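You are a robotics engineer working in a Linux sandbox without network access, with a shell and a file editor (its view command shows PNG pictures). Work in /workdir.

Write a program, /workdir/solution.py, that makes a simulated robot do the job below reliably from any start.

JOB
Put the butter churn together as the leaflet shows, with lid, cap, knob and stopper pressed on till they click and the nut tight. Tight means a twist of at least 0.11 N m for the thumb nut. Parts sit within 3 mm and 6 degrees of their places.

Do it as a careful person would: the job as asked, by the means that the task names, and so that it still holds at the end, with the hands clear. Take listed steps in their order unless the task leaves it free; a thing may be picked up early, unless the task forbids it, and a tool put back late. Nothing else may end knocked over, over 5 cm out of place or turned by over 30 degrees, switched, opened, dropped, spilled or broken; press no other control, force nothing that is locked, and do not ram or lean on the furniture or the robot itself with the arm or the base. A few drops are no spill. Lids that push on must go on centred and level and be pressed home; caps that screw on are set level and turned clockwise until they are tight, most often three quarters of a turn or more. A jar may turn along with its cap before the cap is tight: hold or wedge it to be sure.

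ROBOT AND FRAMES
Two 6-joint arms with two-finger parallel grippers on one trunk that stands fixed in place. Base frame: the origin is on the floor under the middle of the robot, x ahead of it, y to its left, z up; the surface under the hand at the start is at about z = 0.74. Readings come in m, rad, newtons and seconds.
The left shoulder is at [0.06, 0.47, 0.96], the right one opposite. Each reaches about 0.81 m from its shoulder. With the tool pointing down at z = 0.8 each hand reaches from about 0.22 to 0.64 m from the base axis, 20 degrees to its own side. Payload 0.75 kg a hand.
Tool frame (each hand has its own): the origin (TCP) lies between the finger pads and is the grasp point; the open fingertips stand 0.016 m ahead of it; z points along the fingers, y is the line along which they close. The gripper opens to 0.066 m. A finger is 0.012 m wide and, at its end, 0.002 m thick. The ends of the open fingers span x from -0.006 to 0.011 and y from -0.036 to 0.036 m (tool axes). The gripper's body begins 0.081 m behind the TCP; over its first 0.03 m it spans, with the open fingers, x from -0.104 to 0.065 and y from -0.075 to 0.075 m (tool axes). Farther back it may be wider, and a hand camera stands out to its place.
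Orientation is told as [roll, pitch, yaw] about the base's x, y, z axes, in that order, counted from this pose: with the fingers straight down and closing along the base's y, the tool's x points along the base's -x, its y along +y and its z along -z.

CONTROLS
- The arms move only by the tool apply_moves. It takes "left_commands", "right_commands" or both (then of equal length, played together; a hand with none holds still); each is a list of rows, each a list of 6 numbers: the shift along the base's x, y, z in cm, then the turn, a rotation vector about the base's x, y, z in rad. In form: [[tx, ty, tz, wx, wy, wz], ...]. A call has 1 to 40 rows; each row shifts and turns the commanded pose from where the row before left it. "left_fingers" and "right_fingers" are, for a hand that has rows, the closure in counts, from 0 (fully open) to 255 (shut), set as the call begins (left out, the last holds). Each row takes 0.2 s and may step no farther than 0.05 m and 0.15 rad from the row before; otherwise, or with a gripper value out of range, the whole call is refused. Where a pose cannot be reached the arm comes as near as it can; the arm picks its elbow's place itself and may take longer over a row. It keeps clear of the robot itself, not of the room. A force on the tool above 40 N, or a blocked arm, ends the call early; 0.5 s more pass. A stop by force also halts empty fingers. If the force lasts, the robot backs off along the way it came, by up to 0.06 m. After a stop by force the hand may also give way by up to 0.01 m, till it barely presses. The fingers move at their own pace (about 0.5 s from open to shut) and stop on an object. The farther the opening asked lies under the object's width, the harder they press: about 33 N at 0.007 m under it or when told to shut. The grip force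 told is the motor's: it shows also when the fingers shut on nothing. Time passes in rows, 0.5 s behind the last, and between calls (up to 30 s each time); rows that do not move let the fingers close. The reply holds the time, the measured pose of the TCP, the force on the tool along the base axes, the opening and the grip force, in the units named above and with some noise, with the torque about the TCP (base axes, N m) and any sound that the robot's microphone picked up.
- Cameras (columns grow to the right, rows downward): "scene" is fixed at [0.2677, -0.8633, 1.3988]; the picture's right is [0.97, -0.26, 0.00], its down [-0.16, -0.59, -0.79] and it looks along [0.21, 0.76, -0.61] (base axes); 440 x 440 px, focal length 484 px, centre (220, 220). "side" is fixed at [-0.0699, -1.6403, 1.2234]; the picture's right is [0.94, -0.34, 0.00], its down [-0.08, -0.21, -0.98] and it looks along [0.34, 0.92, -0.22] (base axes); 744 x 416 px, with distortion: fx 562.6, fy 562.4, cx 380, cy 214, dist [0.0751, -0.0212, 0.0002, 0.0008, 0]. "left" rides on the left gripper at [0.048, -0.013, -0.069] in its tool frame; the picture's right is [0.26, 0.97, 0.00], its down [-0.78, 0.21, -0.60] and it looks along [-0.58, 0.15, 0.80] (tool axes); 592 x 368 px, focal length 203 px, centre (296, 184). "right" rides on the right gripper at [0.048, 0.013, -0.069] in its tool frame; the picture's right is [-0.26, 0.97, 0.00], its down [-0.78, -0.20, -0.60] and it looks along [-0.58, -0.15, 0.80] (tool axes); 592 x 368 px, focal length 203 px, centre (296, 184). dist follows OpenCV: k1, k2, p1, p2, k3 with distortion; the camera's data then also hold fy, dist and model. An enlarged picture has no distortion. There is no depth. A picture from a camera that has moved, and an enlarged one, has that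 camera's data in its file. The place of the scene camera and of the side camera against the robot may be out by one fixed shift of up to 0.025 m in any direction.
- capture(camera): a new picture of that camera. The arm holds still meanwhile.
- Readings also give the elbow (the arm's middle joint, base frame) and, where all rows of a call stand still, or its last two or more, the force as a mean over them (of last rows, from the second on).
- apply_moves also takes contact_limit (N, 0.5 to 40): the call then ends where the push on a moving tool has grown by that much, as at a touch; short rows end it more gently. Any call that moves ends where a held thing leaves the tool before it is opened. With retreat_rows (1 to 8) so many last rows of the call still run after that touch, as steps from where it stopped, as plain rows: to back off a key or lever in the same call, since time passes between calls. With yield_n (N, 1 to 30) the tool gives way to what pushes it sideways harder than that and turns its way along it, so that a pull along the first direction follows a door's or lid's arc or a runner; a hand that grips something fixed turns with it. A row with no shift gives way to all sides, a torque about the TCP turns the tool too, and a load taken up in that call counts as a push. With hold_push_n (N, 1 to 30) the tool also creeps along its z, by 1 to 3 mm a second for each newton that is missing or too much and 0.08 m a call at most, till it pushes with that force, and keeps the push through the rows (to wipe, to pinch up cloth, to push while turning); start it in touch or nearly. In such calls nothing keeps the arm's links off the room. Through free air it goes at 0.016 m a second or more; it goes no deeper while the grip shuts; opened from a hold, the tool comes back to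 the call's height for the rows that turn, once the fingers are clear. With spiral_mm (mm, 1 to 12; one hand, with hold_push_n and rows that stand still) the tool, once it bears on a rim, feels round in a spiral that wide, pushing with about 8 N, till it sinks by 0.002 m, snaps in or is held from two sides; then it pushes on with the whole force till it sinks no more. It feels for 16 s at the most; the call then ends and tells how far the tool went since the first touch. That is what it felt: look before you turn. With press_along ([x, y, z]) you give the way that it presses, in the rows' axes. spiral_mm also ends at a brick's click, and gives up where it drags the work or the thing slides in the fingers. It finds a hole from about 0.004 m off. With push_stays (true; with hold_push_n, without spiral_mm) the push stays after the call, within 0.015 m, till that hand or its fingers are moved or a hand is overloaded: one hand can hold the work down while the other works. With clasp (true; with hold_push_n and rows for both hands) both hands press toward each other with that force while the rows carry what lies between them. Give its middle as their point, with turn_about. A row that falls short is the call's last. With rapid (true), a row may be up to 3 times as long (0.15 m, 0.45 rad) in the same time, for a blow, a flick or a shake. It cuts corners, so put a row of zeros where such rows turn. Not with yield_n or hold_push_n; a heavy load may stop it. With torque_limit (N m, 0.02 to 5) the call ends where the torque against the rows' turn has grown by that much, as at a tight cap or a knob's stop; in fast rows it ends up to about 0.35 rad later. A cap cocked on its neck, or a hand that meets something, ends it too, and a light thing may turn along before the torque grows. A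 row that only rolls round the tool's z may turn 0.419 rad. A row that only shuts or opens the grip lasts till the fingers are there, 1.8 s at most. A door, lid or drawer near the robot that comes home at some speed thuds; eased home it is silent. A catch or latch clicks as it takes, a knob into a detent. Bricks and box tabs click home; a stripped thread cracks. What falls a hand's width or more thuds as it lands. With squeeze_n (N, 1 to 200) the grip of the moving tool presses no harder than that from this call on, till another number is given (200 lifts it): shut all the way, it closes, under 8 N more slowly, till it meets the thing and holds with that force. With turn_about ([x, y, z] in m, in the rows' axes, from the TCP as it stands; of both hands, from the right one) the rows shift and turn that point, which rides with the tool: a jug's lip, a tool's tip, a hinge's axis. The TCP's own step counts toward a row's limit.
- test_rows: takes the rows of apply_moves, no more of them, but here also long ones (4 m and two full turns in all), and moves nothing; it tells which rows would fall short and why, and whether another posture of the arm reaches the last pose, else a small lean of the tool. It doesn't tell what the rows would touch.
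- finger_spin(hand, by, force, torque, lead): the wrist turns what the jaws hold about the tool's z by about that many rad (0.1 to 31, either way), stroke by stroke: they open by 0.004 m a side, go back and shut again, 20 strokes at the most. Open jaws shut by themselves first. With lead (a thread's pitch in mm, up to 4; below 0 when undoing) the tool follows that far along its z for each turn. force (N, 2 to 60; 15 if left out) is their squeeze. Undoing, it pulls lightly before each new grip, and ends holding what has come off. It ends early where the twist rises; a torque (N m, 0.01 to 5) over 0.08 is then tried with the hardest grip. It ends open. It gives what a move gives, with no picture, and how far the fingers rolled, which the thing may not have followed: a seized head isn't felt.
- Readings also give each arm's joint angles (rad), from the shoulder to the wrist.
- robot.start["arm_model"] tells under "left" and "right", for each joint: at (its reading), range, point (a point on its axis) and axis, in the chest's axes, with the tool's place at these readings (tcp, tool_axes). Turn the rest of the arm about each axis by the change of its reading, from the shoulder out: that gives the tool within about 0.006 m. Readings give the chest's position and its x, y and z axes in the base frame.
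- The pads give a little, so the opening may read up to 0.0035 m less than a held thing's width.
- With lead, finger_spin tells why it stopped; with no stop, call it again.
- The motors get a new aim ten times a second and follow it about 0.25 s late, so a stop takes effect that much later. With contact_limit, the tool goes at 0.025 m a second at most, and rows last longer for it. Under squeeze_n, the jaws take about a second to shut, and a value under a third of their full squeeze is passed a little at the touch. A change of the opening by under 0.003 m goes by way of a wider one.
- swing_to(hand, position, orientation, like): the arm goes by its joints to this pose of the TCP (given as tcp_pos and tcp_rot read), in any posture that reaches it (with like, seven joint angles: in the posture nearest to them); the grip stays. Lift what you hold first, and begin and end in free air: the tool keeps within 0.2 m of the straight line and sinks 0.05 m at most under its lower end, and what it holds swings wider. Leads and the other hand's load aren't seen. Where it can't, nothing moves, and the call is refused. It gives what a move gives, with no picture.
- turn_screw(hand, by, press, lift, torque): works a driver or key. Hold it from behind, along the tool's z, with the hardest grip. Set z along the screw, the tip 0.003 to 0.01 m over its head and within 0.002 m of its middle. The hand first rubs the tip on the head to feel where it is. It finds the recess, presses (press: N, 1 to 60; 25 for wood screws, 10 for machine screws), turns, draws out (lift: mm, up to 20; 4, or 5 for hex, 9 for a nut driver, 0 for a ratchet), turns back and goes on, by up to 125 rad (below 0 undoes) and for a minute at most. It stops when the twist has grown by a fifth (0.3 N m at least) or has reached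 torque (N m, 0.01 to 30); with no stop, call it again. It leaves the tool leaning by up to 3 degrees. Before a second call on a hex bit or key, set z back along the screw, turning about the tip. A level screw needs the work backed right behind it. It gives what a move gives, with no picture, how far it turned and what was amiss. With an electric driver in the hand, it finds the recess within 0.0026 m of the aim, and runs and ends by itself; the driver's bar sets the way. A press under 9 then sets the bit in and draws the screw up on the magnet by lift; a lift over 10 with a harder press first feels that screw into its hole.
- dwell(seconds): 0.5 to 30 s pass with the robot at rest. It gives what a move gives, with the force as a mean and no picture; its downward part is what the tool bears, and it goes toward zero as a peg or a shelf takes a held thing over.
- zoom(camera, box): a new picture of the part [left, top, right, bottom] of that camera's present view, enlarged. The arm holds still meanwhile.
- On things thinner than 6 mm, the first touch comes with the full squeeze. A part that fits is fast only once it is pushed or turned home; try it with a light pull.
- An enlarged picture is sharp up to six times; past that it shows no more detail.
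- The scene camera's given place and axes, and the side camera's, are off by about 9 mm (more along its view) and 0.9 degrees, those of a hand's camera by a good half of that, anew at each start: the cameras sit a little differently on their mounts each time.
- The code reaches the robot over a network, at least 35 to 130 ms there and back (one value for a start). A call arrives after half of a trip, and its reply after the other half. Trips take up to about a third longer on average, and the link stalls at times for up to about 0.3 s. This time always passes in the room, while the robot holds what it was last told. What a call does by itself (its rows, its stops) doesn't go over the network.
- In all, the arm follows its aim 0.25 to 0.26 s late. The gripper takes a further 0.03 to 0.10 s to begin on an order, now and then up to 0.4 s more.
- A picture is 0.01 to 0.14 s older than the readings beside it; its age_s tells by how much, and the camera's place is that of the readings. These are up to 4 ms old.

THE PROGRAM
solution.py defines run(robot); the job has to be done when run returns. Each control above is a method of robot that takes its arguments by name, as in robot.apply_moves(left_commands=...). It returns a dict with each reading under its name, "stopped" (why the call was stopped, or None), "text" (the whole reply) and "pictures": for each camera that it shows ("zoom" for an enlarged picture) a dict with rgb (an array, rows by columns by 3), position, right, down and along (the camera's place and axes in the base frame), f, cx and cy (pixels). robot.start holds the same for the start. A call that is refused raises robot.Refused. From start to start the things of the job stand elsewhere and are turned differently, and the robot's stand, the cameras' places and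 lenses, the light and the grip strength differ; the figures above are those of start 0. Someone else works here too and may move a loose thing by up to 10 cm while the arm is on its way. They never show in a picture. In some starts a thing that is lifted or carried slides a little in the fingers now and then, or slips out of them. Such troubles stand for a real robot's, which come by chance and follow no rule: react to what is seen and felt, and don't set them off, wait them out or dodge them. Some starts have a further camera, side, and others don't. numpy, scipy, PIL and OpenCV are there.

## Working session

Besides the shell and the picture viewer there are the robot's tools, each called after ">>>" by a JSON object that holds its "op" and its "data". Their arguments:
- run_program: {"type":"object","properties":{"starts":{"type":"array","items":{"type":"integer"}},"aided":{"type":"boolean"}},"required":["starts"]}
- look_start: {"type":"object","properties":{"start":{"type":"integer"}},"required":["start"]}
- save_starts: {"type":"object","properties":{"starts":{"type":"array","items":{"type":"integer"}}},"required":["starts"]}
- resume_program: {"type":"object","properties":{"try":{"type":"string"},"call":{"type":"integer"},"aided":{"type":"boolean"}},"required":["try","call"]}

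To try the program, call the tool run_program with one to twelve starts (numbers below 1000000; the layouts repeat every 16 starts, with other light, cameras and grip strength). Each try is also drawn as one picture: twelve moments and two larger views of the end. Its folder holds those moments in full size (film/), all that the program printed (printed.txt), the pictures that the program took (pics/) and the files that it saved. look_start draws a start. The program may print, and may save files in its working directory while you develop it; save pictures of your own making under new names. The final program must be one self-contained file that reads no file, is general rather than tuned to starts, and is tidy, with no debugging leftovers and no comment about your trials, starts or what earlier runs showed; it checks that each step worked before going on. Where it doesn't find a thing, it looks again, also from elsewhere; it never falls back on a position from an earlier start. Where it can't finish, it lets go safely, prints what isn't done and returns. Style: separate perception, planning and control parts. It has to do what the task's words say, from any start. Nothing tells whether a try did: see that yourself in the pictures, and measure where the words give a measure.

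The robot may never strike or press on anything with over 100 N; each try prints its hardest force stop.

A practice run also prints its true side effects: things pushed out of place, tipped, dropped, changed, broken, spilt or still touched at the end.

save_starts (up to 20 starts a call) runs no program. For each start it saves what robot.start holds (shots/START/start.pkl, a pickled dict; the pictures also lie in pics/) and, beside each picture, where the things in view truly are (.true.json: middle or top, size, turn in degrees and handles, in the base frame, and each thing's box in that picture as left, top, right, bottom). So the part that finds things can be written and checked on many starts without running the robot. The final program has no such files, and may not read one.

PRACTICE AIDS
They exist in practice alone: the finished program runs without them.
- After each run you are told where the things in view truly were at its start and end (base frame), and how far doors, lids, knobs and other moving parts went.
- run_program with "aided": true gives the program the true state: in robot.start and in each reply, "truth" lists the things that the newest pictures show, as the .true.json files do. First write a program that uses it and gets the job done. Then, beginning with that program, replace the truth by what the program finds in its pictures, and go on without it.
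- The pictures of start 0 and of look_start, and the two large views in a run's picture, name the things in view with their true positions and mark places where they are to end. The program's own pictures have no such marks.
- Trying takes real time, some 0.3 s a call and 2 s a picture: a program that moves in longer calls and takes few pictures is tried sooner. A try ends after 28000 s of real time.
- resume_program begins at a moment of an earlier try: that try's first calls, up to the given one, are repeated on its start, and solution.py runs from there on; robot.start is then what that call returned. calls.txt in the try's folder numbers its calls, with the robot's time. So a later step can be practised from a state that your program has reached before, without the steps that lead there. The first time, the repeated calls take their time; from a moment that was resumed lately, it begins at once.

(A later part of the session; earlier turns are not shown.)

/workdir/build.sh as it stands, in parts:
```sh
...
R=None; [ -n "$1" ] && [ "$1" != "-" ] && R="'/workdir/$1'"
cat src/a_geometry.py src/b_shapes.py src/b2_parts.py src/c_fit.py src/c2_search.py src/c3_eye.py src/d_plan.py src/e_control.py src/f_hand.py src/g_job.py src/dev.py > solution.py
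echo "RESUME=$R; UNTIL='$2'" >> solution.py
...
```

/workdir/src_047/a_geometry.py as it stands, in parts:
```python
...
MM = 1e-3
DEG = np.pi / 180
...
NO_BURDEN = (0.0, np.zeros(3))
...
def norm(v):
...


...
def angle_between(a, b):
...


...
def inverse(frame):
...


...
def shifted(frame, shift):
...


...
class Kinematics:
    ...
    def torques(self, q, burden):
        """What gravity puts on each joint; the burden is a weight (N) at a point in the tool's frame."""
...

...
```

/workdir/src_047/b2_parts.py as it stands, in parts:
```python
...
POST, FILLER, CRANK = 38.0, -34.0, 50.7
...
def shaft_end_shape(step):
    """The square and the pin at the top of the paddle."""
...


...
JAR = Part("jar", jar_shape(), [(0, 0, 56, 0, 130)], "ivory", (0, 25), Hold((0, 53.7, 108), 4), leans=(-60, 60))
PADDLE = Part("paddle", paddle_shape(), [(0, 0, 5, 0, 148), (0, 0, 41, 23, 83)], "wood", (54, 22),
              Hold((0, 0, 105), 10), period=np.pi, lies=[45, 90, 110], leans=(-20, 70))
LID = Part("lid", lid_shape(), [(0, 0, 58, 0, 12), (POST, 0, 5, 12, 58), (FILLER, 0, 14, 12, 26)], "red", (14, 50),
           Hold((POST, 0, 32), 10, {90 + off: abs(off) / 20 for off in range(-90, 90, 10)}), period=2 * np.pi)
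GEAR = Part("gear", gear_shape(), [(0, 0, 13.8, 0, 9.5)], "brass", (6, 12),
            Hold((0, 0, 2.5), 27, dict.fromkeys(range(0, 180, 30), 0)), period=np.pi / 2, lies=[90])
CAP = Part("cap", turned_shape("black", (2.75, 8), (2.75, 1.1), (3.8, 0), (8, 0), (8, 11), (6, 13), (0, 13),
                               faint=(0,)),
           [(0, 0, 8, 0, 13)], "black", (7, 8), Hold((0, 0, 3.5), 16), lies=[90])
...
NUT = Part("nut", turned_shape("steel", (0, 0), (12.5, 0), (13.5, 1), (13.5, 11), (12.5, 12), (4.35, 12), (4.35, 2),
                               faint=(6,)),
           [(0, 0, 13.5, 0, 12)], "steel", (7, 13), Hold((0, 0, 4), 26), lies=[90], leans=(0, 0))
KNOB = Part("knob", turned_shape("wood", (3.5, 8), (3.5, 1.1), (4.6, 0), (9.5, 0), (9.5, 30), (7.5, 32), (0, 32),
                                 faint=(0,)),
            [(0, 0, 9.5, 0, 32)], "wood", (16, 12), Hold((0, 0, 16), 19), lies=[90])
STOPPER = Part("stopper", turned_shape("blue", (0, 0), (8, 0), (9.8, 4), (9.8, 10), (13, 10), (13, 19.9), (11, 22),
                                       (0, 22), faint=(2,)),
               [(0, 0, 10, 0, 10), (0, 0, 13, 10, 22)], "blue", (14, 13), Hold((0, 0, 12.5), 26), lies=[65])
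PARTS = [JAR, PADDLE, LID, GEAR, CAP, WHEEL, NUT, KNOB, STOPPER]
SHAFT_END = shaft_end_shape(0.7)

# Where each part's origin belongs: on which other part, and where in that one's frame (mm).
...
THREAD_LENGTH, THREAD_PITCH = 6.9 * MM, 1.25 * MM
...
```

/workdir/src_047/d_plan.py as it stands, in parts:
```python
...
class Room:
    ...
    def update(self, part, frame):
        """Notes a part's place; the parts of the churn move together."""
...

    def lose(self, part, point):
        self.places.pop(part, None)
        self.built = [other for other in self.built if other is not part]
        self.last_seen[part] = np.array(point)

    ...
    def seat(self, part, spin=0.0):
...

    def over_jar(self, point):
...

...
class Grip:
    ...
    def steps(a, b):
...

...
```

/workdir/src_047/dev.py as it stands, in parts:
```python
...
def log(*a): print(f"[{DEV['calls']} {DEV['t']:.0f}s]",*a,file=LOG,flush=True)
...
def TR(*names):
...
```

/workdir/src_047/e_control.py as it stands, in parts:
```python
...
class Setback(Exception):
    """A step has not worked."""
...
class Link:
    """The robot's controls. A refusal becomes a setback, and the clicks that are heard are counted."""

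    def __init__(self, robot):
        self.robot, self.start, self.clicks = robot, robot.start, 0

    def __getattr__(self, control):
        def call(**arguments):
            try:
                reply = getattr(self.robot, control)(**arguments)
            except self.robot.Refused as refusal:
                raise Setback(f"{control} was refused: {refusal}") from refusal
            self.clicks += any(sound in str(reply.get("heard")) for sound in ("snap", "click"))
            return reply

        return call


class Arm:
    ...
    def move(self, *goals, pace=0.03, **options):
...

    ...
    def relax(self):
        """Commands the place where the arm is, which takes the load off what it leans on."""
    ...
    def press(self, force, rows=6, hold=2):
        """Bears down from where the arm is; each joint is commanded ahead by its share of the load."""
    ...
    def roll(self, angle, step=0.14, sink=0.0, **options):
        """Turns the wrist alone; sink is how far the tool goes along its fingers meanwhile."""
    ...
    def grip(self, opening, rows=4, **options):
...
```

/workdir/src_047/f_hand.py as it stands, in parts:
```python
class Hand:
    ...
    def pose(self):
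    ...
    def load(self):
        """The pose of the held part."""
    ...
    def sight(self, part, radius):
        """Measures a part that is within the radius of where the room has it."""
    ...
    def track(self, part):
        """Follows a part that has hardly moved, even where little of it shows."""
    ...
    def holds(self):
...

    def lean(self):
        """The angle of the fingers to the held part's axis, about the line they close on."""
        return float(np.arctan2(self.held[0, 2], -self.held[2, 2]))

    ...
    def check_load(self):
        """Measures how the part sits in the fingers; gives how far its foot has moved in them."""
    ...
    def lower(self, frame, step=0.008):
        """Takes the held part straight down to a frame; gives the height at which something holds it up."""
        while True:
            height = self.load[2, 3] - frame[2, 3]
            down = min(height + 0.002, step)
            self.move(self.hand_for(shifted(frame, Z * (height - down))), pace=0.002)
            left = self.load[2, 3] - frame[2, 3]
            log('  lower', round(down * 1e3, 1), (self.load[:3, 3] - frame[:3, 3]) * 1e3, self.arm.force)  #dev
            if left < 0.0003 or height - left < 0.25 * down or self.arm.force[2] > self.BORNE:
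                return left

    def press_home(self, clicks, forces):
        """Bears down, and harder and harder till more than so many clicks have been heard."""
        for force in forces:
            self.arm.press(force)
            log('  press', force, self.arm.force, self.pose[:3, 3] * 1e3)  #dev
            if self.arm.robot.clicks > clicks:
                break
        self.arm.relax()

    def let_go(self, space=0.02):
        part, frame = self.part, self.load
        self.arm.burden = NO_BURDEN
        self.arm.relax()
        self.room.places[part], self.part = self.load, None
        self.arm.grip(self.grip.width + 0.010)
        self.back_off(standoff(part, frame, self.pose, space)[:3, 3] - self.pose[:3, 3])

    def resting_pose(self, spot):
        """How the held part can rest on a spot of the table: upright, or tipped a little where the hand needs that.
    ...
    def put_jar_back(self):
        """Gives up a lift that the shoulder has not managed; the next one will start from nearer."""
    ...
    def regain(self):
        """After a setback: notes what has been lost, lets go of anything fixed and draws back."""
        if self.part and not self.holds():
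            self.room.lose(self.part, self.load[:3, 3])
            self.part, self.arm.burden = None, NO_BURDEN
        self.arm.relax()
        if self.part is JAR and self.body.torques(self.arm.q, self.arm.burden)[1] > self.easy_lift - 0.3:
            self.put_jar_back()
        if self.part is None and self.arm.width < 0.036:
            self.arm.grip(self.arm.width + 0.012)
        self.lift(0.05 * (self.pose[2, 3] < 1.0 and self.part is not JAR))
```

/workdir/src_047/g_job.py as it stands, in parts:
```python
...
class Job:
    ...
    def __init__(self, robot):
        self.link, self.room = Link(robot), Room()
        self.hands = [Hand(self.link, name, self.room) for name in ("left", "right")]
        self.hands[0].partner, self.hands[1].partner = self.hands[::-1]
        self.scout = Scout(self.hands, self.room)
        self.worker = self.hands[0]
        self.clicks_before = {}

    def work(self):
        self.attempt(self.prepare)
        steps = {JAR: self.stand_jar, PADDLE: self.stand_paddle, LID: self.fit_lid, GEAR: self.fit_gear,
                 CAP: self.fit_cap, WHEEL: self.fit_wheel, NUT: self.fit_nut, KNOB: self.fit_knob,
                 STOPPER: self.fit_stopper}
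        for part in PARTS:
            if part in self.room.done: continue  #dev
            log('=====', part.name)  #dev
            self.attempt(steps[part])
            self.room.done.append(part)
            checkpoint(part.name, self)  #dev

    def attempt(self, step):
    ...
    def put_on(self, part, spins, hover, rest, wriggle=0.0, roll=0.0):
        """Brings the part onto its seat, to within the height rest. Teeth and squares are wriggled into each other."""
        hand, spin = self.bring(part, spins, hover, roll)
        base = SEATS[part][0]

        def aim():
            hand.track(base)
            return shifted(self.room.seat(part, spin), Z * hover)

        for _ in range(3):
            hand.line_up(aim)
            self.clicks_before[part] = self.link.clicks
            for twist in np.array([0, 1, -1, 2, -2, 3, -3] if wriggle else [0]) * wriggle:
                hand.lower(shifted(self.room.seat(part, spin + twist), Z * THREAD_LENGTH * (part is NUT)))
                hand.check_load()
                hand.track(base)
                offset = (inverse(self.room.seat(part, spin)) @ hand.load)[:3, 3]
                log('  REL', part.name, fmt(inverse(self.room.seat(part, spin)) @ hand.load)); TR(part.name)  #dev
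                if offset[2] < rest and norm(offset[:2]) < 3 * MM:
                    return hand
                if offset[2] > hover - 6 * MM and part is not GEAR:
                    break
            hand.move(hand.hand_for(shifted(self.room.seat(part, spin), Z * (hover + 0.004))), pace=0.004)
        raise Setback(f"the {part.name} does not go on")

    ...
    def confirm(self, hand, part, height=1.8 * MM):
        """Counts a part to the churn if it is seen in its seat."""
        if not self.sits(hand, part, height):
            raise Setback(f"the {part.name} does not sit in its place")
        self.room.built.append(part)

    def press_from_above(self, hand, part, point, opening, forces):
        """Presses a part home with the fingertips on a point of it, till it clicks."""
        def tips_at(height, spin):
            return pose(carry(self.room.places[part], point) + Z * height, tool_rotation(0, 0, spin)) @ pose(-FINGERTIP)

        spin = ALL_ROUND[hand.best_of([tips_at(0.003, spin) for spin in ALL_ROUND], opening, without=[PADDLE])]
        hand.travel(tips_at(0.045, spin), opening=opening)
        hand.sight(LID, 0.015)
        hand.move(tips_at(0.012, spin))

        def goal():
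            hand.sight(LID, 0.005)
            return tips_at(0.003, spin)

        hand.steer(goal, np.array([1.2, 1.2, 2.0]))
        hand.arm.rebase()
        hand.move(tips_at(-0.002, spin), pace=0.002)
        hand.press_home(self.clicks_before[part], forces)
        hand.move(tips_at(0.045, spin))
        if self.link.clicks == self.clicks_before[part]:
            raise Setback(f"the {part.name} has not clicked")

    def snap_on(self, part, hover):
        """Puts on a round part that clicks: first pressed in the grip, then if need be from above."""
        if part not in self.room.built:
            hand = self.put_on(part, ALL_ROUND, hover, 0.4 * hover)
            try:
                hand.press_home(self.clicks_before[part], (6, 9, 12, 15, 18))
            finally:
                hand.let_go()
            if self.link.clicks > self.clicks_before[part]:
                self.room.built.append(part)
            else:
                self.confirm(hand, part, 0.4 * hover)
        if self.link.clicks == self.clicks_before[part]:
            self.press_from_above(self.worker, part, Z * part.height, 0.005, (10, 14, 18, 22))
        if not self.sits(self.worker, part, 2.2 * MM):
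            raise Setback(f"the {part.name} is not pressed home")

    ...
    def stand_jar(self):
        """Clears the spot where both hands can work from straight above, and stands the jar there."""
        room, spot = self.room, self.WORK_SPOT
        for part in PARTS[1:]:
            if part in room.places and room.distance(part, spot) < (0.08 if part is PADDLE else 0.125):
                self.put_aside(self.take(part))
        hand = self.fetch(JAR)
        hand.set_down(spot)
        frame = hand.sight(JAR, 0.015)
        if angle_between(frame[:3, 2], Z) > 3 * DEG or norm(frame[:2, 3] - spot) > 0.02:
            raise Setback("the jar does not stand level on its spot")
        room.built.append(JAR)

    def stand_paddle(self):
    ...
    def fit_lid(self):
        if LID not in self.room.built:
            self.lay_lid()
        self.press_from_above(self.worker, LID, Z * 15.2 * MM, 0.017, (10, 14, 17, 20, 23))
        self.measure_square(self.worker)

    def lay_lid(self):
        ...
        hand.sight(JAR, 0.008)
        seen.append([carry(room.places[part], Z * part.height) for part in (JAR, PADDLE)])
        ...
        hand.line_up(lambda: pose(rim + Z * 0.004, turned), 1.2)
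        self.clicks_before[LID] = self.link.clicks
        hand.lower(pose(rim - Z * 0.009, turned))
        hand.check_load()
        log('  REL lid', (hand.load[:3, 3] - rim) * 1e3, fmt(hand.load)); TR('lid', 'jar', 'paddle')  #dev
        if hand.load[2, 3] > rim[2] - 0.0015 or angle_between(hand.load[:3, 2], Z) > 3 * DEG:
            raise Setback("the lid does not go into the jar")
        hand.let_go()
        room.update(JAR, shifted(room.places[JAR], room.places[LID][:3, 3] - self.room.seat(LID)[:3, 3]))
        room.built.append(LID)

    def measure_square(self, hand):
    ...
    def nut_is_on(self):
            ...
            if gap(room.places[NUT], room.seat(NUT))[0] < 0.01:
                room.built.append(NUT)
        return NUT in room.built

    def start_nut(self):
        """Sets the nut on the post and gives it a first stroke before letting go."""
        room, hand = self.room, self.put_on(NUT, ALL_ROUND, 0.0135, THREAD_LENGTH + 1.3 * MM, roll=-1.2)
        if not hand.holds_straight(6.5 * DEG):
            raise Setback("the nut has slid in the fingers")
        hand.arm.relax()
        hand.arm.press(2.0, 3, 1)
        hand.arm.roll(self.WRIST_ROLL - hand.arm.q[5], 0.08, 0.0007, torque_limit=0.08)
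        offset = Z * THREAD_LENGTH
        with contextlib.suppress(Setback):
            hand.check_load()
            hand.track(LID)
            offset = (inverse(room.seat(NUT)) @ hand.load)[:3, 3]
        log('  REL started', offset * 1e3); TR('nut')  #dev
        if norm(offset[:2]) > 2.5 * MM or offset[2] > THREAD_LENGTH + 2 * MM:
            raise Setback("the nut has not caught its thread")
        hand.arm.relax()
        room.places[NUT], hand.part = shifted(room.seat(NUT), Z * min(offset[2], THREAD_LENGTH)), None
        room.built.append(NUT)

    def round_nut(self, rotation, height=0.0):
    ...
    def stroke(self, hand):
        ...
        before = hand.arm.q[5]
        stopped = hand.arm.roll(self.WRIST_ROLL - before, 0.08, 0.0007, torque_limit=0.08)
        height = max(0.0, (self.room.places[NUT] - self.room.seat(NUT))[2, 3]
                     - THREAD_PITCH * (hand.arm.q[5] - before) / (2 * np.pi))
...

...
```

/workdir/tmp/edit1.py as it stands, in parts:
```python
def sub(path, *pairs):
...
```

```bash
cd /workdir/tmp && cat > e58.py <<'EOF'
from edit1 import sub
sub('b2_parts.py',
("""SHAFT_END = shaft_end_shape(0.7)
""","""SNAPS = [LID, CAP, KNOB, STOPPER]
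SHAFT_END = shaft_end_shape(0.7)
"""))
sub('d_plan.py',
("""    def lose(self, part, point):
""","""    def add(self, part):
        if part not in self.built:
            self.built.append(part)

    def snaps(self):
        return [part for part in self.built if part in SNAPS]

    def lose(self, part, point):
"""))
sub('e_control.py',
("""    \"\"\"The robot's controls. A refusal becomes a setback, and the clicks that are heard are counted.\"\"\"
""","""    \"\"\"The robot's controls. A refusal becomes a setback. The clicks that are heard are counted, less the pops
    with which parts come loose again.\"\"\"
"""),
("""            self.clicks += any(sound in str(reply.get("heard")) for sound in ("snap", "click"))
""","""            heard = str(reply.get("heard"))
            self.clicks += heard.count("snap") + heard.count("click") - heard.count("pop")
"""))
sub('f_hand.py',
("""    def lean(self):
""","""    def has_clicked(self):
        \"\"\"Whether the held part has snapped on; the slightest pull would undo that or lift the churn.\"\"\"
        return (self.part in SNAPS and self.room.over_jar(self.load[:3, 3])
                and self.arm.robot.clicks > len(self.room.snaps()))

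    def lean(self):
"""),
("""            if left < 0.0003 or height - left < 0.25 * down or self.arm.force[2] > self.BORNE:
""","""            if left < 0.0003 or height - left < 0.25 * down or self.arm.force[2] > self.BORNE or self.has_clicked():
"""),
("""    def press_home(self, clicks, forces):
        \"\"\"Bears down, and harder and harder till more than so many clicks have been heard.\"\"\"
""","""    def press_home(self, forces):
        \"\"\"Bears down, harder and harder while a click is missing.\"\"\"
"""),
("""            if self.arm.robot.clicks > clicks:
                break
        self.arm.relax()
""","""            if self.arm.robot.clicks >= len(self.room.snaps()) + (self.part in SNAPS):
                break
"""),
("""        self.arm.burden = NO_BURDEN
        self.arm.relax()
        self.room.places[part], self.part = self.load, None
""","""        self.arm.burden = NO_BURDEN
        if self.has_clicked():
            self.room.add(part)
        else:
            self.arm.relax()
        self.room.places[part], self.part = self.load, None
"""),
("""        if self.part and not self.holds():
            self.room.lose(self.part, self.load[:3, 3])
            self.part, self.arm.burden = None, NO_BURDEN
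        self.arm.relax()
        if self.part is JAR and self.body.torques(self.arm.q, self.arm.burden)[1] > self.easy_lift - 0.3:
            self.put_jar_back()
        if self.part is None and self.arm.width < 0.036:
            self.arm.grip(self.arm.width + 0.012)
""","""        if self.has_clicked():
            self.let_go()
        if self.part and not self.holds():
            self.room.lose(self.part, self.load[:3, 3])
            self.part, self.arm.burden = None, NO_BURDEN
        if self.part is None and self.arm.width < 0.036:
            self.arm.grip(self.arm.width + 0.012)
        self.arm.relax()
        if self.part is JAR and self.body.torques(self.arm.q, self.arm.burden)[1] > self.easy_lift - 0.3:
            self.put_jar_back()
"""))
sub('g_job.py',
("""        self.clicks_before = {}
""",""),
("""            self.attempt(steps[part])
""","""            self.attempt(steps[part])
            self.attempt(partial(self.secure, part))
"""),
("""            self.clicks_before[part] = self.link.clicks
            for twist""","""            for twist"""),
("""(part is NUT)))
                hand.check_load()
""","""(part is NUT)))
                if hand.has_clicked():
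                    return hand
                hand.check_load()
"""),
("""            raise Setback(f"the {part.name} does not sit in its place")
        self.room.built.append(part)
""","""            raise Setback(f"the {part.name} does not sit in its place")
        self.room.add(part)
"""),
("""    def press_from_above(self, hand, part, point, opening, forces):
        \"\"\"Presses a part home with the fingertips on a point of it, till it clicks.\"\"\"
        def tips_at""","""    def press_from_above(self, part):
        \"\"\"Presses a part with the fingertips: the bare lid round its bearing, later on its post.\"\"\"
        hand, point, opening = self.worker, Z * part.height, 0.005
        if part is LID and GEAR in self.room.built:
            point = point + np.array([POST, 0, 1.5 * (NUT in self.room.built)]) * MM
        elif part is LID:
            point, opening = Z * 15.2 * MM, 0.017

        def tips_at"""),
("""        hand.press_home(self.clicks_before[part], forces)
        hand.move(tips_at(0.045, spin))
        if self.link.clicks == self.clicks_before[part]:
            raise Setback(f"the {part.name} has not clicked")
""","""        hand.press_home((10, 14, 17, 20, 23))
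        hand.arm.relax()
        hand.move(tips_at(0.045, spin))

    def secure(self, newest):
        \"\"\"Presses the parts again, the newest first, while one of them has not clicked or has popped loose.\"\"\"
        snaps = self.room.snaps()
        for part in [newest] + 2 * snaps:
            if part in snaps and self.link.clicks < len(snaps):
                log('SECURE', part.name, self.link.clicks, len(snaps))  #dev
                self.press_from_above(part)
        if self.link.clicks < len(snaps):
            print(f"after the {newest.name} a click is missing, though all parts have been pressed hard")
        self.link.clicks = len(snaps)
"""),
("""                hand.press_home(self.clicks_before[part], (6, 9, 12, 15, 18))
            finally:
                hand.let_go()
            if self.link.clicks > self.clicks_before[part]:
                self.room.built.append(part)
            else:
                self.confirm(hand, part, 0.4 * hover)
        if self.link.clicks == self.clicks_before[part]:
            self.press_from_above(self.worker, part, Z * part.height, 0.005, (10, 14, 18, 22))
""","""                hand.press_home((6, 9, 12, 15, 18))
            finally:
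                hand.let_go()
            if part not in self.room.built:
                self.confirm(hand, part, 0.4 * hover)
        self.secure(part)
"""),
("""        room.built.append(JAR)
""","""        room.add(JAR)
"""),
("""        self.press_from_above(self.worker, LID, Z * 15.2 * MM, 0.017, (10, 14, 17, 20, 23))
""","""        self.press_from_above(LID)
        self.secure(LID)
"""),
("""        self.clicks_before[LID] = self.link.clicks
""",""),
("""        if hand.load[2, 3] > rim[2] - 0.0015 or angle_between(hand.load[:3, 2], Z) > 3 * DEG:
            raise""","""        askew = hand.load[2, 3] > rim[2] - 0.0015 or angle_between(hand.load[:3, 2], Z) > 3 * DEG
        if askew and not hand.has_clicked():
            raise"""),
("""        room.update(JAR, shifted(room.places[JAR], room.places[LID][:3, 3] - self.room.seat(LID)[:3, 3]))
        room.built.append(LID)
""","""        shift = room.places[LID][:3, 3] - room.seat(LID)[:3, 3]
        room.places.update({part: shifted(room.places[part], shift) for part in (JAR, PADDLE)})
        room.add(LID)
"""),
("""                room.built.append(NUT)
        return""","""                room.add(NUT)
        return"""),
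("""        \"\"\"Sets the nut on the post and gives it a first stroke before letting go.\"\"\"
""","""        \"\"\"Sets the nut on the post and gives it a first stroke, bearing down so that it cannot draw the lid up.\"\"\"
"""),
("""        hand.arm.relax()
        hand.arm.press(2.0, 3, 1)
        hand.arm.roll(self.WRIST_ROLL - hand.arm.q[5], 0.08, 0.0007, torque_limit=0.08)
        offset = Z * THREAD_LENGTH
        with contextlib.suppress(Setback):
            hand.check_load()
            hand.track(LID)
            offset = (inverse(room.seat(NUT)) @ hand.load)[:3, 3]
        log('  REL started', offset * 1e3); TR('nut')  #dev
        if norm(offset[:2]) > 2.5 * MM or offset[2] > THREAD_LENGTH + 2 * MM:
            raise Setback("the nut has not caught its thread")
        hand.arm.relax()
        room.places[NUT], hand.part = shifted(room.seat(NUT), Z * min(offset[2], THREAD_LENGTH)), None
        room.built.append(NUT)
""","""        room.places[NUT], hand.part = shifted(room.seat(NUT), Z * THREAD_LENGTH), None
        room.add(NUT)
        hand.arm.press(5.0, 4, 1)
        log('  first press', hand.arm.force, hand.pose[:3, 3] * 1e3)  #dev
        hand.arm.roll(self.WRIST_ROLL - hand.arm.q[5], 0.08, 1.5 * MM, torque_limit=0.08)
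        log('  first stroke', hand.arm.force, hand.pose[:3, 3] * 1e3, hand.arm.q[5])  #dev
        hand.arm.grip(NUT.width + 0.012, 3)
        hand.sight(LID, 0.011)
        TR('nut', 'lid')  #dev
"""),
("""        stopped = hand.arm.roll(self.WRIST_ROLL - before, 0.08, 0.0007, torque_limit=0.08)
""","""        stopped = hand.arm.roll(self.WRIST_ROLL - before, 0.08, 0.8 * THREAD_PITCH, torque_limit=0.08)
"""))
EOF
python3 e58.py && cd .. && ./build.sh && grep -n "clicks" src/*.py; grep -h "stroke" runs/047_start{2,4,9}/log.txt | cut -c1-120
```

```text
src/dev.py:53:    st={'room':job.room.__dict__,'dev':{k:DEV[k] for k in('truth','calls','n')},'start':dict(DEV['robot'].start),'clicks':job.link.clicks,
src/dev.py:60:        job.room.__dict__.update(st['room']); job.__dict__.update(st['job']); job.link.clicks=st['clicks']; job.worker=job.hands[st['worker']]
src/e_control.py:32:    """The robot's controls. A refusal becomes a setback. The clicks that are heard are counted, less the pops
src/e_control.py:36:        self.robot, self.start, self.clicks = robot, robot.start, 0
src/e_control.py:45:            self.clicks += heard.count("snap") + heard.count("click") - heard.count("pop")
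src/f_hand.py:347:                and self.arm.robot.clicks > len(self.room.snaps()))
src/f_hand.py:417:            if self.arm.robot.clicks >= len(self.room.snaps()) + (self.part in SNAPS):
src/g_job.py:337:            if part in snaps and self.link.clicks < len(snaps):
src/g_job.py:338:                log('SECURE', part.name, self.link.clicks, len(snaps))  #dev
src/g_job.py:340:        if self.link.clicks < len(snaps):
src/g_job.py:342:        self.link.clicks = len(snaps)
src/g_job.py:345:        """Puts on a round part that clicks: first pressed in the grip, then if need be from above."""
[370 597s]   stroke False 2.8316412828524555 0.05801605611124121 5.8 [1.1 0.6 1.3]
[380 636s]   stroke False 2.8372996104809087 0.07364666813928415 4.6 [1.9 5.5 5.1]
[392 676s]   stroke False 2.8356182460979165 0.09280445153513633 3.5 [1.9 4.9 0.9]
[406 718s]   stroke False 2.841206628071081 0.025598110695901184 2.4 [2.2 4.5 2.6]
[416 755s]   stroke False 2.843033541450511 0.041013147327946205 1.2 [1.5 4.1 3. ]
[432 800s]   stroke False 2.841053050324299 0.16794166695382307 0.1 [ 0.8  1.  -0.8]
[441 818s]   stroke True -2.800000825114283 -0.21321432270653973 0.1 [ 0.3 -0.3  0.6]
[414 642s]   stroke False 2.83848815358757 0.06601290950429801 5.5 [1.7 5.  4.2]
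[426 678s]   stroke False 2.8468769432669423 0.10447318414552594 4.4 [ 0.  -4.6  0.3]
[436 713s]   stroke False 2.847067800401803 0.030605653935056844 3.2 [ 0.6 -0.6 -0.1]
[448 752s]   stroke False 2.839504153311588 0.025440783739134616 2.1 [ 1.3  2.2 -0.1]
[460 793s]   stroke False 2.8357186446904548 0.07489118395130852 1.0 [ 6.4 11.5  6.8]
[470 832s]   stroke True 2.380332922243001 -0.2240756963680727 0.0 [-0.7  2.6  0.8]
[440 708s]   stroke False 2.8461373158853203 0.04744579735734907 4.9 [ 5.  13.5  7.9]
[450 745s]   stroke False 2.8480425002873946 0.06739564917627962 3.8 [1.1 5.1 3.1]
[460 784s]   stroke False 2.8459129459715014 0.03305121499058654 2.7 [2.1 4.8 0.3]
[470 822s]   stroke False 2.8434649086557293 0.10063982129413207 1.6 [ 6.  13.4  6.4]
[480 861s]   stroke False 2.8456900907644713 -0.006647962177758253 0.4 [ 5.4 12.1  3. ]
[494 906s]   stroke True 2.670748104225182 -0.1430609733338711 0.0 [-3.8 -9.6 -1.1]
```

```bash
cd /workdir && rm -rf src_048 && cp -r src src_048 && cat > tmp/sum.sh <<'EOF'
#!/bin/bash
for f in /workdir/runs/$1_start*/log.txt; do echo "$(basename $(dirname $f)): $(grep '=====\|HEARD\|SETBACK\|SECURE\|END' $f | sed 's/.*=====/|/; s/\[\([0-9]*\) .*passed its limit.*/\1 FORCE/; s/\[\([0-9]*\) .*left the tool.*HEARD/\1 LOST/; s/\[\([0-9]*\) .*HEARD None//; s/\[\([0-9]*\) .*HEARD/\1/; s/\[\([0-9]*\) .*SETBACK/\1 !/; s/.*\(SECURE\)/\1/; s/.*END.*cpu/END cpu/' | tr '\n' ' ' | sed 's/  */ /g' | cut -c1-600)"; done
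EOF
chmod +x tmp/sum.sh; tmp/sum.sh 047
```

```text
047_start11: | jar | paddle | lid 167 snap | gear | cap 244 snap | wheel | nut 321 ! the nut has not caught its thread 328 ! the lid is not where it was 332 FORCE 332 FORCE 336 FORCE 336 FORCE 340 FORCE 340 FORCE 344 FORCE 344 FORCE 348 FORCE 348 FORCE 353 pop 359 pop END cpu 54 
047_start14: | jar | paddle | lid 157 snap | gear 184 ! the gear has slid in the fingers | cap 310 snap | wheel | nut 388 pop 393 snap | knob 547 snap | stopper 584 snap END cpu 69 
047_start2: | jar | paddle | lid 159 snap | gear 172 ! the gear is not where it was | cap 266 snap | wheel | nut | knob 515 snap | stopper 549 snap END cpu 67 
047_start20: | jar 65 ! the jar is not where it was 90 LOST None 90 ! stopped in row 8 (right hand): the held thing left the tool; the commanded pose is now the measured one | paddle | lid 198 snap | gear | cap 310 snap | wheel | nut | knob 577 snap | stopper 615 snap END cpu 87 
047_start22: | jar 91 ! the gear is in the way | paddle | lid 232 snap | gear | cap 303 snap | wheel | nut | knob 526 snap | stopper 566 snap 571 pop END cpu 72 
047_start26: | jar | paddle | lid 155 snap | gear | cap 272 snap | wheel | nut 409 ! the nut does not go on 427 pop | knob 557 snap 564 snap | stopper 600 snap END cpu 87 
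047_start30: | jar | paddle | lid 160 snap | gear | cap 276 snap | wheel | nut | knob 518 snap | stopper 562 snap END cpu 66 
047_start4: | jar | paddle | lid 166 snap | gear | cap 280 snap | wheel | nut | knob 542 snap | stopper 579 snap END cpu 72 
047_start6: | jar 62 ! the knob is in the way | paddle | lid 207 snap | gear | cap 327 snap | wheel | nut 408 pop 413 snap | knob 535 snap | stopper 567 snap 572 pop END cpu 68 
047_start7: | jar 63 ! the cap is not where it was | paddle | lid 159 snap | gear | cap 262 snap | wheel | nut 343 pop 346 ! the nut has not caught its thread 354 ! the lid is not where it was 358 thud, thud 368 ! the lid is not where it was 382 ! the lid is not where it was 396 ! the lid is not where it was 410 ! the lid is not where it was 424 ! the lid is not where it was END cpu 69 
047_start8: | jar 80 ! the jar is not where it was | paddle | lid 201 snap | gear | cap 294 snap | wheel | nut | knob 571 snap | stopper 608 snap 613 pop END cpu 107 
047_start9: | jar | paddle | lid 196 snap | gear | cap 294 snap | wheel | nut | knob 537 snap | stopper 576 snap END cpu 76 
```

>>> {"op": "run_program", "data": {"starts": [7,11,16,19,21,23,27,28,33,42,45,47], "aided": true}}

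```text
start 7: the program ran to its end; ended at 1089 s after 641 calls; force stops 0; side effects: none; picture: runs/048_start7/film.png
truly, at the start (base frame, m): churn jar middle [0.607, 0.099, 0.805], turned 126.0 degrees; churn paddle middle [0.53, 0.265, 0.822], turned -121.0 degrees; small gear middle [0.545, -0.136, 0.753], turned 2.0 degrees; crank wheel middle [0.646, -0.333, 0.771], turned 23.0 degrees; churn lid middle [0.653, 0.424, 0.777], turned -90.0 degrees; shaft cap middle [0.385, -0.019, 0.746], turned 31.0 degrees; thumb nut middle [0.532, -0.304, 0.754], turned 154.0 degrees; crank knob middle [0.435, -0.094, 0.764], turned -74.0 degrees; filler stopper middle [0.572, -0.385, 0.752], turned -3.0 degrees; parts board middle [0.536, -0.225, 0.744], turned -78.0 degrees
truly, at the end (base frame, m): churn jar middle [0.274, 0.004, 0.805], turned 91.0 degrees; churn paddle middle [0.274, 0.004, 0.822], turned 136.0 degrees; small gear middle [0.274, 0.005, 0.883], turned -50.0 degrees; crank wheel middle [0.25, -0.001, 0.901], turned -9.0 degrees; churn lid middle [0.274, 0.005, 0.891], turned -176.0 degrees; shaft cap middle [0.274, 0.005, 0.895], turned -28.0 degrees; thumb nut middle [0.236, 0.002, 0.915], turned -79.0 degrees; crank knob middle [0.258, -0.027, 0.892], turned -26.0 degrees; filler stopper middle [0.572, -0.385, 0.752], turned -3.0 degrees; checked cloth middle [0.387, -0.745, 0.754]; parts board middle [0.572, 0.373, 0.753], turned -90.0 degrees
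stopped: the right hand cannot take the knob
not done: knob, stopper

start 11: the program ran to its end; ended at 1275 s after 767 calls; force stops 0; side effects: none; picture: runs/048_start11/film.png
truly, at the start (base frame, m): churn jar middle [0.397, -0.079, 0.805], turned -15.0 degrees; churn paddle middle [0.447, 0.072, 0.814], turned -37.0 degrees; small gear middle [0.639, -0.443, 0.753], turned -93.0 degrees; crank wheel middle [0.539, -0.476, 0.771], turned 8.0 degrees; churn lid middle [0.415, 0.362, 0.777], turned 139.0 degrees; shaft cap middle [0.567, -0.303, 0.754], turned -68.0 degrees; thumb nut middle [0.426, -0.357, 0.754], turned 32.0 degrees; crank knob middle [0.561, 0.085, 0.756], turned 167.0 degrees; filler stopper middle [0.733, -0.383, 0.752], turned -144.0 degrees; parts board middle [0.572, -0.337, 0.744], turned -90.0 degrees; parts board middle [0.537, 0.3, 0.753], turned -91.0 degrees
truly, at the end (base frame, m): churn jar middle [0.27, 0.0, 0.805], turned -4.0 degrees; churn paddle middle [0.27, 0.0, 0.822], turned 103.0 degrees; small gear middle [0.27, 0.0, 0.883], turned 105.0 degrees; crank wheel middle [0.22, 0.008, 0.901], turned 145.0 degrees; churn lid middle [0.27, 0.001, 0.891], turned -177.0 degrees; shaft cap middle [0.27, 0.0, 0.895], turned 130.0 degrees; thumb nut middle [0.232, -0.001, 0.915], turned 129.0 degrees; crank knob middle [0.24, 0.081, 0.749], turned -5.0 degrees; filler stopper middle [0.733, -0.381, 0.752], turned -154.0 degrees; parts board middle [0.572, -0.337, 0.744], turned -90.0 degrees; parts board middle [0.537, 0.3, 0.753], turned -91.0 degrees
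stopped: the knob is not where it was
not done: knob, stopper

start 16: the program ran to its end; ended at 565 s after 412 calls; force stops 0; side effects: churn tip on the floor; picture: runs/048_start16/film.png
truly, at the start (base frame, m): churn jar middle [0.438, -0.024, 0.805], turned 177.0 degrees; churn paddle middle [0.423, 0.212, 0.822], turned 142.0 degrees; small gear middle [0.576, -0.279, 0.753], turned -115.0 degrees; crank wheel middle [0.628, -0.395, 0.771], turned 20.0 degrees; churn lid middle [0.442, 0.406, 0.777], turned -101.0 degrees; shaft cap middle [0.461, -0.371, 0.754], turned 146.0 degrees; thumb nut middle [0.622, -0.189, 0.754], turned 154.0 degrees; crank knob middle [0.658, -0.096, 0.756], turned -125.0 degrees; filler stopper middle [0.559, -0.524, 0.751], turned -61.0 degrees; parts board middle [0.572, -0.337, 0.744], turned -90.0 degrees; parts board middle [0.535, 0.319, 0.753], turned -84.0 degrees
truly, at the end (base frame, m): churn jar middle [0.265, -0.005, 0.805], turned -156.0 degrees; churn paddle middle [0.265, -0.005, 0.822], turned 117.0 degrees; small gear middle [0.211, 0.084, 0.745], turned -157.0 degrees; crank wheel middle [0.628, -0.395, 0.771], turned 20.0 degrees; churn lid middle [0.265, -0.005, 0.891], turned -164.0 degrees; shaft cap middle [-0.197, 0.235, 0.006], turned -23.0 degrees; thumb nut middle [0.622, -0.189, 0.754], turned 154.0 degrees; crank knob middle [0.658, -0.096, 0.756], turned -125.0 degrees; filler stopper middle [0.559, -0.524, 0.751], turned -61.0 degrees; parts board middle [0.535, 0.319, 0.753], turned -84.0 degrees; parts board middle [0.572, -0.337, 0.744], turned -90.0 degrees
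after the cap a click is missing, though all parts have been pressed hard
stopped: the cap is not where it was
not done: cap, wheel, nut, knob, stopper

start 19: the program ran to its end; ended at 1350 s after 823 calls; force stops 4, the hardest at 40 N; side effects: none; picture: runs/048_start19/film.png
truly, at the start (base frame, m): churn jar middle [0.397, 0.076, 0.805], turned 124.0 degrees; churn paddle middle [0.642, 0.29, 0.822], turned 9.0 degrees; small gear middle [0.562, -0.292, 0.753], turned 34.0 degrees; crank wheel middle [0.711, -0.267, 0.771], turned -158.0 degrees; churn lid middle [0.463, 0.386, 0.777], turned -175.0 degrees; shaft cap middle [0.642, -0.16, 0.754], turned -116.0 degrees; thumb nut middle [0.565, -0.146, 0.754], turned -143.0 degrees; crank knob middle [0.641, 0.087, 0.756], turned 166.0 degrees; filler stopper middle [0.586, -0.361, 0.759], turned 24.0 degrees; parts board middle [0.561, -0.229, 0.744], turned -93.0 degrees; parts board middle [0.539, 0.412, 0.753], turned -81.0 degrees
truly, at the end (base frame, m): churn jar middle [0.266, -0.007, 0.805], turned 116.0 degrees; churn paddle middle [0.266, -0.007, 0.822], turned 55.0 degrees; small gear middle [0.266, -0.007, 0.883], turned -130.0 degrees; crank wheel middle [0.213, -0.01, 0.901], turned 179.0 degrees; churn lid middle [0.266, -0.007, 0.891], turned -176.0 degrees; shaft cap middle [0.266, -0.007, 0.895], turned 157.0 degrees; thumb nut middle [0.228, -0.01, 0.915], turned -103.0 degrees; crank knob middle [0.23, 0.054, 0.749], turned -141.0 degrees; filler stopper middle [0.586, -0.361, 0.759], turned 24.0 degrees; parts board middle [0.539, 0.412, 0.753], turned -81.0 degrees; checked cloth middle [0.387, -0.745, 0.754]
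stopped: stopped in row 8 (left hand): the force on the tool passed its limit at 40 N (the readings are from after the stop); the commanded pose is now the measured one
not done: knob, stopper

start 21: the program ran to its end; ended at 1519 s after 888 calls; force stops 0; side effects: none; picture: runs/048_start21/film.png
truly, at the start (base frame, m): churn jar middle [0.4, -0.065, 0.805], turned 91.0 degrees; churn paddle middle [0.506, 0.089, 0.814], turned 30.0 degrees; small gear middle [0.643, -0.385, 0.753], turned 85.0 degrees; crank wheel middle [0.435, -0.434, 0.771], turned -58.0 degrees; churn lid middle [0.516, 0.374, 0.777], turned -101.0 degrees; shaft cap middle [0.441, -0.338, 0.754], turned 63.0 degrees; thumb nut middle [0.643, -0.492, 0.754], turned -78.0 degrees; crank knob middle [0.6, -0.002, 0.756], turned 149.0 degrees; filler stopper middle [0.696, -0.327, 0.759], turned -175.0 degrees; parts board middle [0.559, -0.371, 0.744], turned -86.0 degrees
truly, at the end (base frame, m): churn jar middle [0.254, 0.007, 0.805], turned 144.0 degrees; churn paddle middle [0.254, 0.007, 0.822], turned -88.0 degrees; small gear middle [0.253, 0.008, 0.883], turned -88.0 degrees; crank wheel middle [0.225, -0.001, 0.901], turned 85.0 degrees; churn lid middle [0.254, 0.007, 0.891], turned -141.0 degrees; shaft cap middle [0.254, 0.007, 0.895], turned -70.0 degrees; thumb nut middle [0.224, -0.017, 0.915], turned 97.0 degrees; crank knob middle [0.264, -0.024, 0.885], turned -18.0 degrees; filler stopper middle [0.696, -0.327, 0.759], turned -175.0 degrees; parts board middle [0.559, -0.371, 0.744], turned -86.0 degrees; parts board middle [0.567, 0.295, 0.753], turned -90.0 degrees
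stopped: the left hand cannot take the knob
not done: knob, stopper

start 23: the program ran to its end; ended at 1501 s after 944 calls; force stops 0; side effects: none; picture: runs/048_start23/film.png
truly, at the start (base frame, m): churn jar middle [0.607, 0.099, 0.805], turned 126.0 degrees; churn paddle middle [0.53, 0.265, 0.822], turned -121.0 degrees; small gear middle [0.545, -0.136, 0.753], turned 2.0 degrees; crank wheel middle [0.646, -0.333, 0.771], turned 23.0 degrees; churn lid middle [0.653, 0.424, 0.777], turned -90.0 degrees; shaft cap middle [0.385, -0.019, 0.746], turned 31.0 degrees; thumb nut middle [0.532, -0.304, 0.754], turned 154.0 degrees; crank knob middle [0.435, -0.094, 0.764], turned -74.0 degrees; filler stopper middle [0.572, -0.385, 0.752], turned -3.0 degrees; parts board middle [0.536, -0.225, 0.744], turned -78.0 degrees
truly, at the end (base frame, m): churn jar middle [0.271, 0.006, 0.805], turned 83.0 degrees; churn paddle middle [0.271, 0.006, 0.822], turned 100.0 degrees; small gear middle [0.271, 0.006, 0.883], turned -85.0 degrees; crank wheel middle [0.247, 0.007, 0.901], turned -1.0 degrees; churn lid middle [0.271, 0.007, 0.891], turned -180.0 degrees; shaft cap middle [0.271, 0.006, 0.895], turned -59.0 degrees; thumb nut middle [0.233, 0.007, 0.915], turned -81.0 degrees; crank knob middle [0.255, -0.044, 0.892], turned 23.0 degrees; filler stopper middle [0.572, -0.385, 0.752], turned -3.0 degrees; checked cloth middle [0.387, -0.745, 0.754]; parts board middle [0.572, 0.373, 0.753], turned -90.0 degrees
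stopped: the knob is not where it was
not done: knob, stopper

start 27: the program ran to its end; ended at 1256 s after 705 calls; force stops 0; side effects: none; picture: runs/048_start27/film.png
truly, at the start (base frame, m): churn jar middle [0.397, -0.079, 0.805], turned -15.0 degrees; churn paddle middle [0.447, 0.073, 0.814], turned -37.0 degrees; small gear middle [0.639, -0.443, 0.753], turned -93.0 degrees; crank wheel middle [0.539, -0.476, 0.771], turned 8.0 degrees; churn lid middle [0.415, 0.362, 0.777], turned 140.0 degrees; shaft cap middle [0.567, -0.303, 0.754], turned -68.0 degrees; thumb nut middle [0.426, -0.357, 0.754], turned 32.0 degrees; crank knob middle [0.561, 0.085, 0.756], turned 167.0 degrees; filler stopper middle [0.733, -0.383, 0.752], turned -144.0 degrees; parts board middle [0.537, 0.3, 0.753], turned -91.0 degrees; parts board middle [0.572, -0.337, 0.744], turned -90.0 degrees
truly, at the end (base frame, m): churn jar middle [0.259, 0.001, 0.805], turned 21.0 degrees; churn paddle middle [0.259, 0.002, 0.822], turned -67.0 degrees; small gear middle [0.259, 0.002, 0.883], turned -67.0 degrees; crank wheel middle [0.222, -0.008, 0.901], turned 116.0 degrees; churn lid middle [0.259, 0.002, 0.891], turned -142.0 degrees; shaft cap middle [0.259, 0.002, 0.895], turned -44.0 degrees; thumb nut middle [0.229, -0.021, 0.915], turned 100.0 degrees; crank knob middle [0.207, 0.024, 0.923], turned -66.0 degrees; filler stopper middle [0.285, 0.023, 0.889], turned 99.0 degrees; parts board middle [0.537, 0.3, 0.753], turned -91.0 degrees; parts board middle [0.57, -0.337, 0.744], turned -90.0 degrees
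the churn is put together

start 28: the program ran to its end; ended at 1078 s after 599 calls; force stops 0; side effects: none; picture: runs/048_start28/film.png
truly, at the start (base frame, m): churn jar middle [0.504, 0.036, 0.805], turned -143.0 degrees; churn paddle middle [0.586, 0.393, 0.822], turned 170.0 degrees; small gear middle [0.463, -0.389, 0.753], turned -38.0 degrees; crank wheel middle [0.567, -0.54, 0.765], turned -55.0 degrees; churn lid middle [0.442, 0.372, 0.777], turned 112.0 degrees; shaft cap middle [0.635, -0.129, 0.746], turned 125.0 degrees; thumb nut middle [0.682, -0.42, 0.754], turned -143.0 degrees; crank knob middle [0.447, -0.099, 0.756], turned 84.0 degrees; filler stopper middle [0.601, -0.329, 0.759], turned -166.0 degrees; parts board middle [0.543, 0.299, 0.753], turned -96.0 degrees; parts board middle [0.553, -0.361, 0.744], turned -86.0 degrees
truly, at the end (base frame, m): churn jar middle [0.273, 0.003, 0.805], turned -160.0 degrees; churn paddle middle [0.273, 0.003, 0.822], turned 11.0 degrees; small gear middle [0.273, 0.003, 0.883], turned -84.0 degrees; crank wheel middle [0.22, 0.003, 0.901], turned 170.0 degrees; churn lid middle [0.273, 0.003, 0.891], turned -176.0 degrees; shaft cap middle [0.273, 0.003, 0.895], turned -96.0 degrees; thumb nut middle [0.235, 0.001, 0.915], turned -161.0 degrees; crank knob middle [0.205, -0.077, 0.749], turned 17.0 degrees; filler stopper middle [0.601, -0.329, 0.759], turned -166.0 degrees; parts board middle [0.553, -0.361, 0.744], turned -86.0 degrees; parts board middle [0.543, 0.299, 0.753], turned -96.0 degrees
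stopped: the right hand cannot take the knob
not done: knob, stopper

start 33: the program ran to its end; ended at 1461 s after 951 calls; force stops 0; side effects: none; picture: runs/048_start33/film.png
truly, at the start (base frame, m): churn jar middle [0.62, -0.094, 0.805], turned -51.0 degrees; churn paddle middle [0.465, -0.034, 0.814], turned 102.0 degrees; small gear middle [0.471, -0.328, 0.753], turned 141.0 degrees; crank wheel middle [0.661, -0.487, 0.771], turned -104.0 degrees; churn lid middle [0.44, 0.326, 0.777], turned 58.0 degrees; shaft cap middle [0.607, -0.575, 0.754], turned 28.0 degrees; thumb nut middle [0.42, -0.29, 0.751], turned -47.0 degrees; crank knob middle [0.657, -0.208, 0.756], turned 104.0 degrees; filler stopper middle [0.642, -0.347, 0.759], turned 122.0 degrees; parts board middle [0.555, -0.455, 0.744], turned -93.0 degrees; parts board middle [0.537, 0.21, 0.753], turned -92.0 degrees
truly, at the end (base frame, m): churn jar middle [0.261, -0.001, 0.805], turned -26.0 degrees; churn paddle middle [0.26, 0.0, 0.822], turned -51.0 degrees; small gear middle [0.26, 0.0, 0.883], turned -57.0 degrees; crank wheel middle [0.232, 0.008, 0.901], turned 50.0 degrees; churn lid middle [0.26, 0.0, 0.891], turned -175.0 degrees; shaft cap middle [0.26, 0.0, 0.895], turned -64.0 degrees; thumb nut middle [0.223, -0.003, 0.915], turned 1.0 degrees; crank knob middle [0.26, -0.046, 0.892], turned 157.0 degrees; filler stopper middle [0.642, -0.347, 0.759], turned 122.0 degrees; parts board middle [0.555, -0.455, 0.744], turned -93.0 degrees
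stopped: the knob is not where it was
not done: knob, stopper

start 42: the program ran to its end; ended at 1058 s after 607 calls; force stops 0; side effects: none; picture: runs/048_start42/film.png
truly, at the start (base frame, m): churn jar middle [0.5, 0.012, 0.805], turned -163.0 degrees; churn paddle middle [0.663, -0.073, 0.814], turned 122.0 degrees; small gear middle [0.611, -0.353, 0.753], turned -53.0 degrees; crank wheel middle [0.451, -0.476, 0.771], turned 164.0 degrees; churn lid middle [0.496, 0.22, 0.777], turned 105.0 degrees; shaft cap middle [0.732, -0.41, 0.754], turned -107.0 degrees; thumb nut middle [0.578, -0.217, 0.754], turned 12.0 degrees; crank knob middle [0.518, -0.222, 0.764], turned 87.0 degrees; filler stopper middle [0.552, -0.408, 0.759], turned 166.0 degrees; parts board middle [0.609, -0.362, 0.744], turned -94.0 degrees
truly, at the end (base frame, m): churn jar middle [0.265, -0.01, 0.805], turned -178.0 degrees; churn paddle middle [0.265, -0.01, 0.822], turned 146.0 degrees; small gear middle [0.265, -0.01, 0.883], turned -130.0 degrees; crank wheel middle [0.242, -0.013, 0.901], turned -1.0 degrees; churn lid middle [0.265, -0.01, 0.891], turned -176.0 degrees; shaft cap middle [0.265, -0.01, 0.895], turned -6.0 degrees; thumb nut middle [0.227, -0.013, 0.915], turned 118.0 degrees; crank knob middle [0.214, -0.058, 0.749], turned 27.0 degrees; filler stopper middle [0.552, -0.408, 0.759], turned 166.0 degrees; parts board middle [0.609, -0.362, 0.744], turned -94.0 degrees
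stopped: the right hand cannot take the knob
not done: knob, stopper

start 45: the program ran to its end; ended at 1367 s after 872 calls; force stops 0; side effects: none; picture: runs/048_start45/film.png
truly, at the start (base frame, m): churn jar middle [0.517, 0.015, 0.805], turned -95.0 degrees; churn paddle middle [0.618, 0.369, 0.822], turned 123.0 degrees; small gear middle [0.439, -0.256, 0.753], turned 36.0 degrees; crank wheel middle [0.452, -0.473, 0.771], turned -33.0 degrees; churn lid middle [0.475, 0.239, 0.777], turned 83.0 degrees; shaft cap middle [0.529, -0.081, 0.746], turned -43.0 degrees; thumb nut middle [0.58, -0.419, 0.754], turned -176.0 degrees; crank knob middle [0.423, -0.119, 0.756], turned 2.0 degrees; filler stopper middle [0.687, -0.209, 0.759], turned 23.0 degrees
truly, at the end (base frame, m): churn jar middle [0.253, -0.01, 0.805], turned -124.0 degrees; churn paddle middle [0.253, -0.01, 0.822], turned 157.0 degrees; small gear middle [0.253, -0.01, 0.883], turned -119.0 degrees; crank wheel middle [0.216, 0.002, 0.901], turned 89.0 degrees; churn lid middle [0.253, -0.01, 0.891], turned -177.0 degrees; shaft cap middle [0.253, -0.01, 0.895], turned -148.0 degrees; thumb nut middle [0.215, -0.013, 0.915], turned -29.0 degrees; crank knob middle [0.168, -0.147, 0.749], turned 140.0 degrees; filler stopper middle [0.687, -0.209, 0.759], turned 23.0 degrees; parts board middle [0.572, -0.337, 0.744], turned -90.0 degrees; parts board middle [0.555, 0.296, 0.753], turned -86.0 degrees
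stopped: the knob is not where it was
not done: knob, stopper

start 47: the program ran to its end; ended at 2071 s after 1203 calls; force stops 1, the hardest at 40 N; side effects: none; picture: runs/048_start47/film.png
truly, at the start (base frame, m): churn jar middle [0.622, 0.053, 0.805], turned -4.0 degrees; churn paddle middle [0.486, 0.102, 0.814], turned -89.0 degrees; small gear middle [0.415, -0.082, 0.751], turned -159.0 degrees; crank wheel middle [0.589, -0.339, 0.771], turned 152.0 degrees; churn lid middle [0.541, 0.465, 0.777], turned -119.0 degrees; shaft cap middle [0.471, -0.218, 0.754], turned -38.0 degrees; thumb nut middle [0.498, -0.375, 0.754], turned 17.0 degrees; crank knob middle [0.599, -0.165, 0.764], turned 171.0 degrees; filler stopper middle [0.416, -0.38, 0.759], turned 54.0 degrees; parts board middle [0.554, -0.24, 0.744], turned -94.0 degrees
truly, at the end (base frame, m): churn jar middle [0.268, -0.006, 0.805], turned -39.0 degrees; churn paddle middle [0.267, -0.006, 0.822], turned 156.0 degrees; small gear middle [0.267, -0.005, 0.883], turned 151.0 degrees; crank wheel middle [0.244, -0.01, 0.901], turned -5.0 degrees; churn lid middle [0.268, -0.006, 0.891], turned -175.0 degrees; shaft cap middle [0.267, -0.005, 0.895], turned -86.0 degrees; thumb nut middle [0.23, -0.009, 0.915], turned 141.0 degrees; crank knob middle [0.213, -0.093, 0.749], turned -74.0 degrees; filler stopper middle [0.416, -0.38, 0.759], turned 54.0 degrees; parts board middle [0.531, 0.419, 0.753], turned -71.0 degrees; checked cloth middle [0.387, -0.745, 0.754]
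stopped: stopped in row 8 (right hand): the force on the tool passed its limit at 40 N (the readings are from after the stop); the commanded pose is now the measured one
not done: knob, stopper
```

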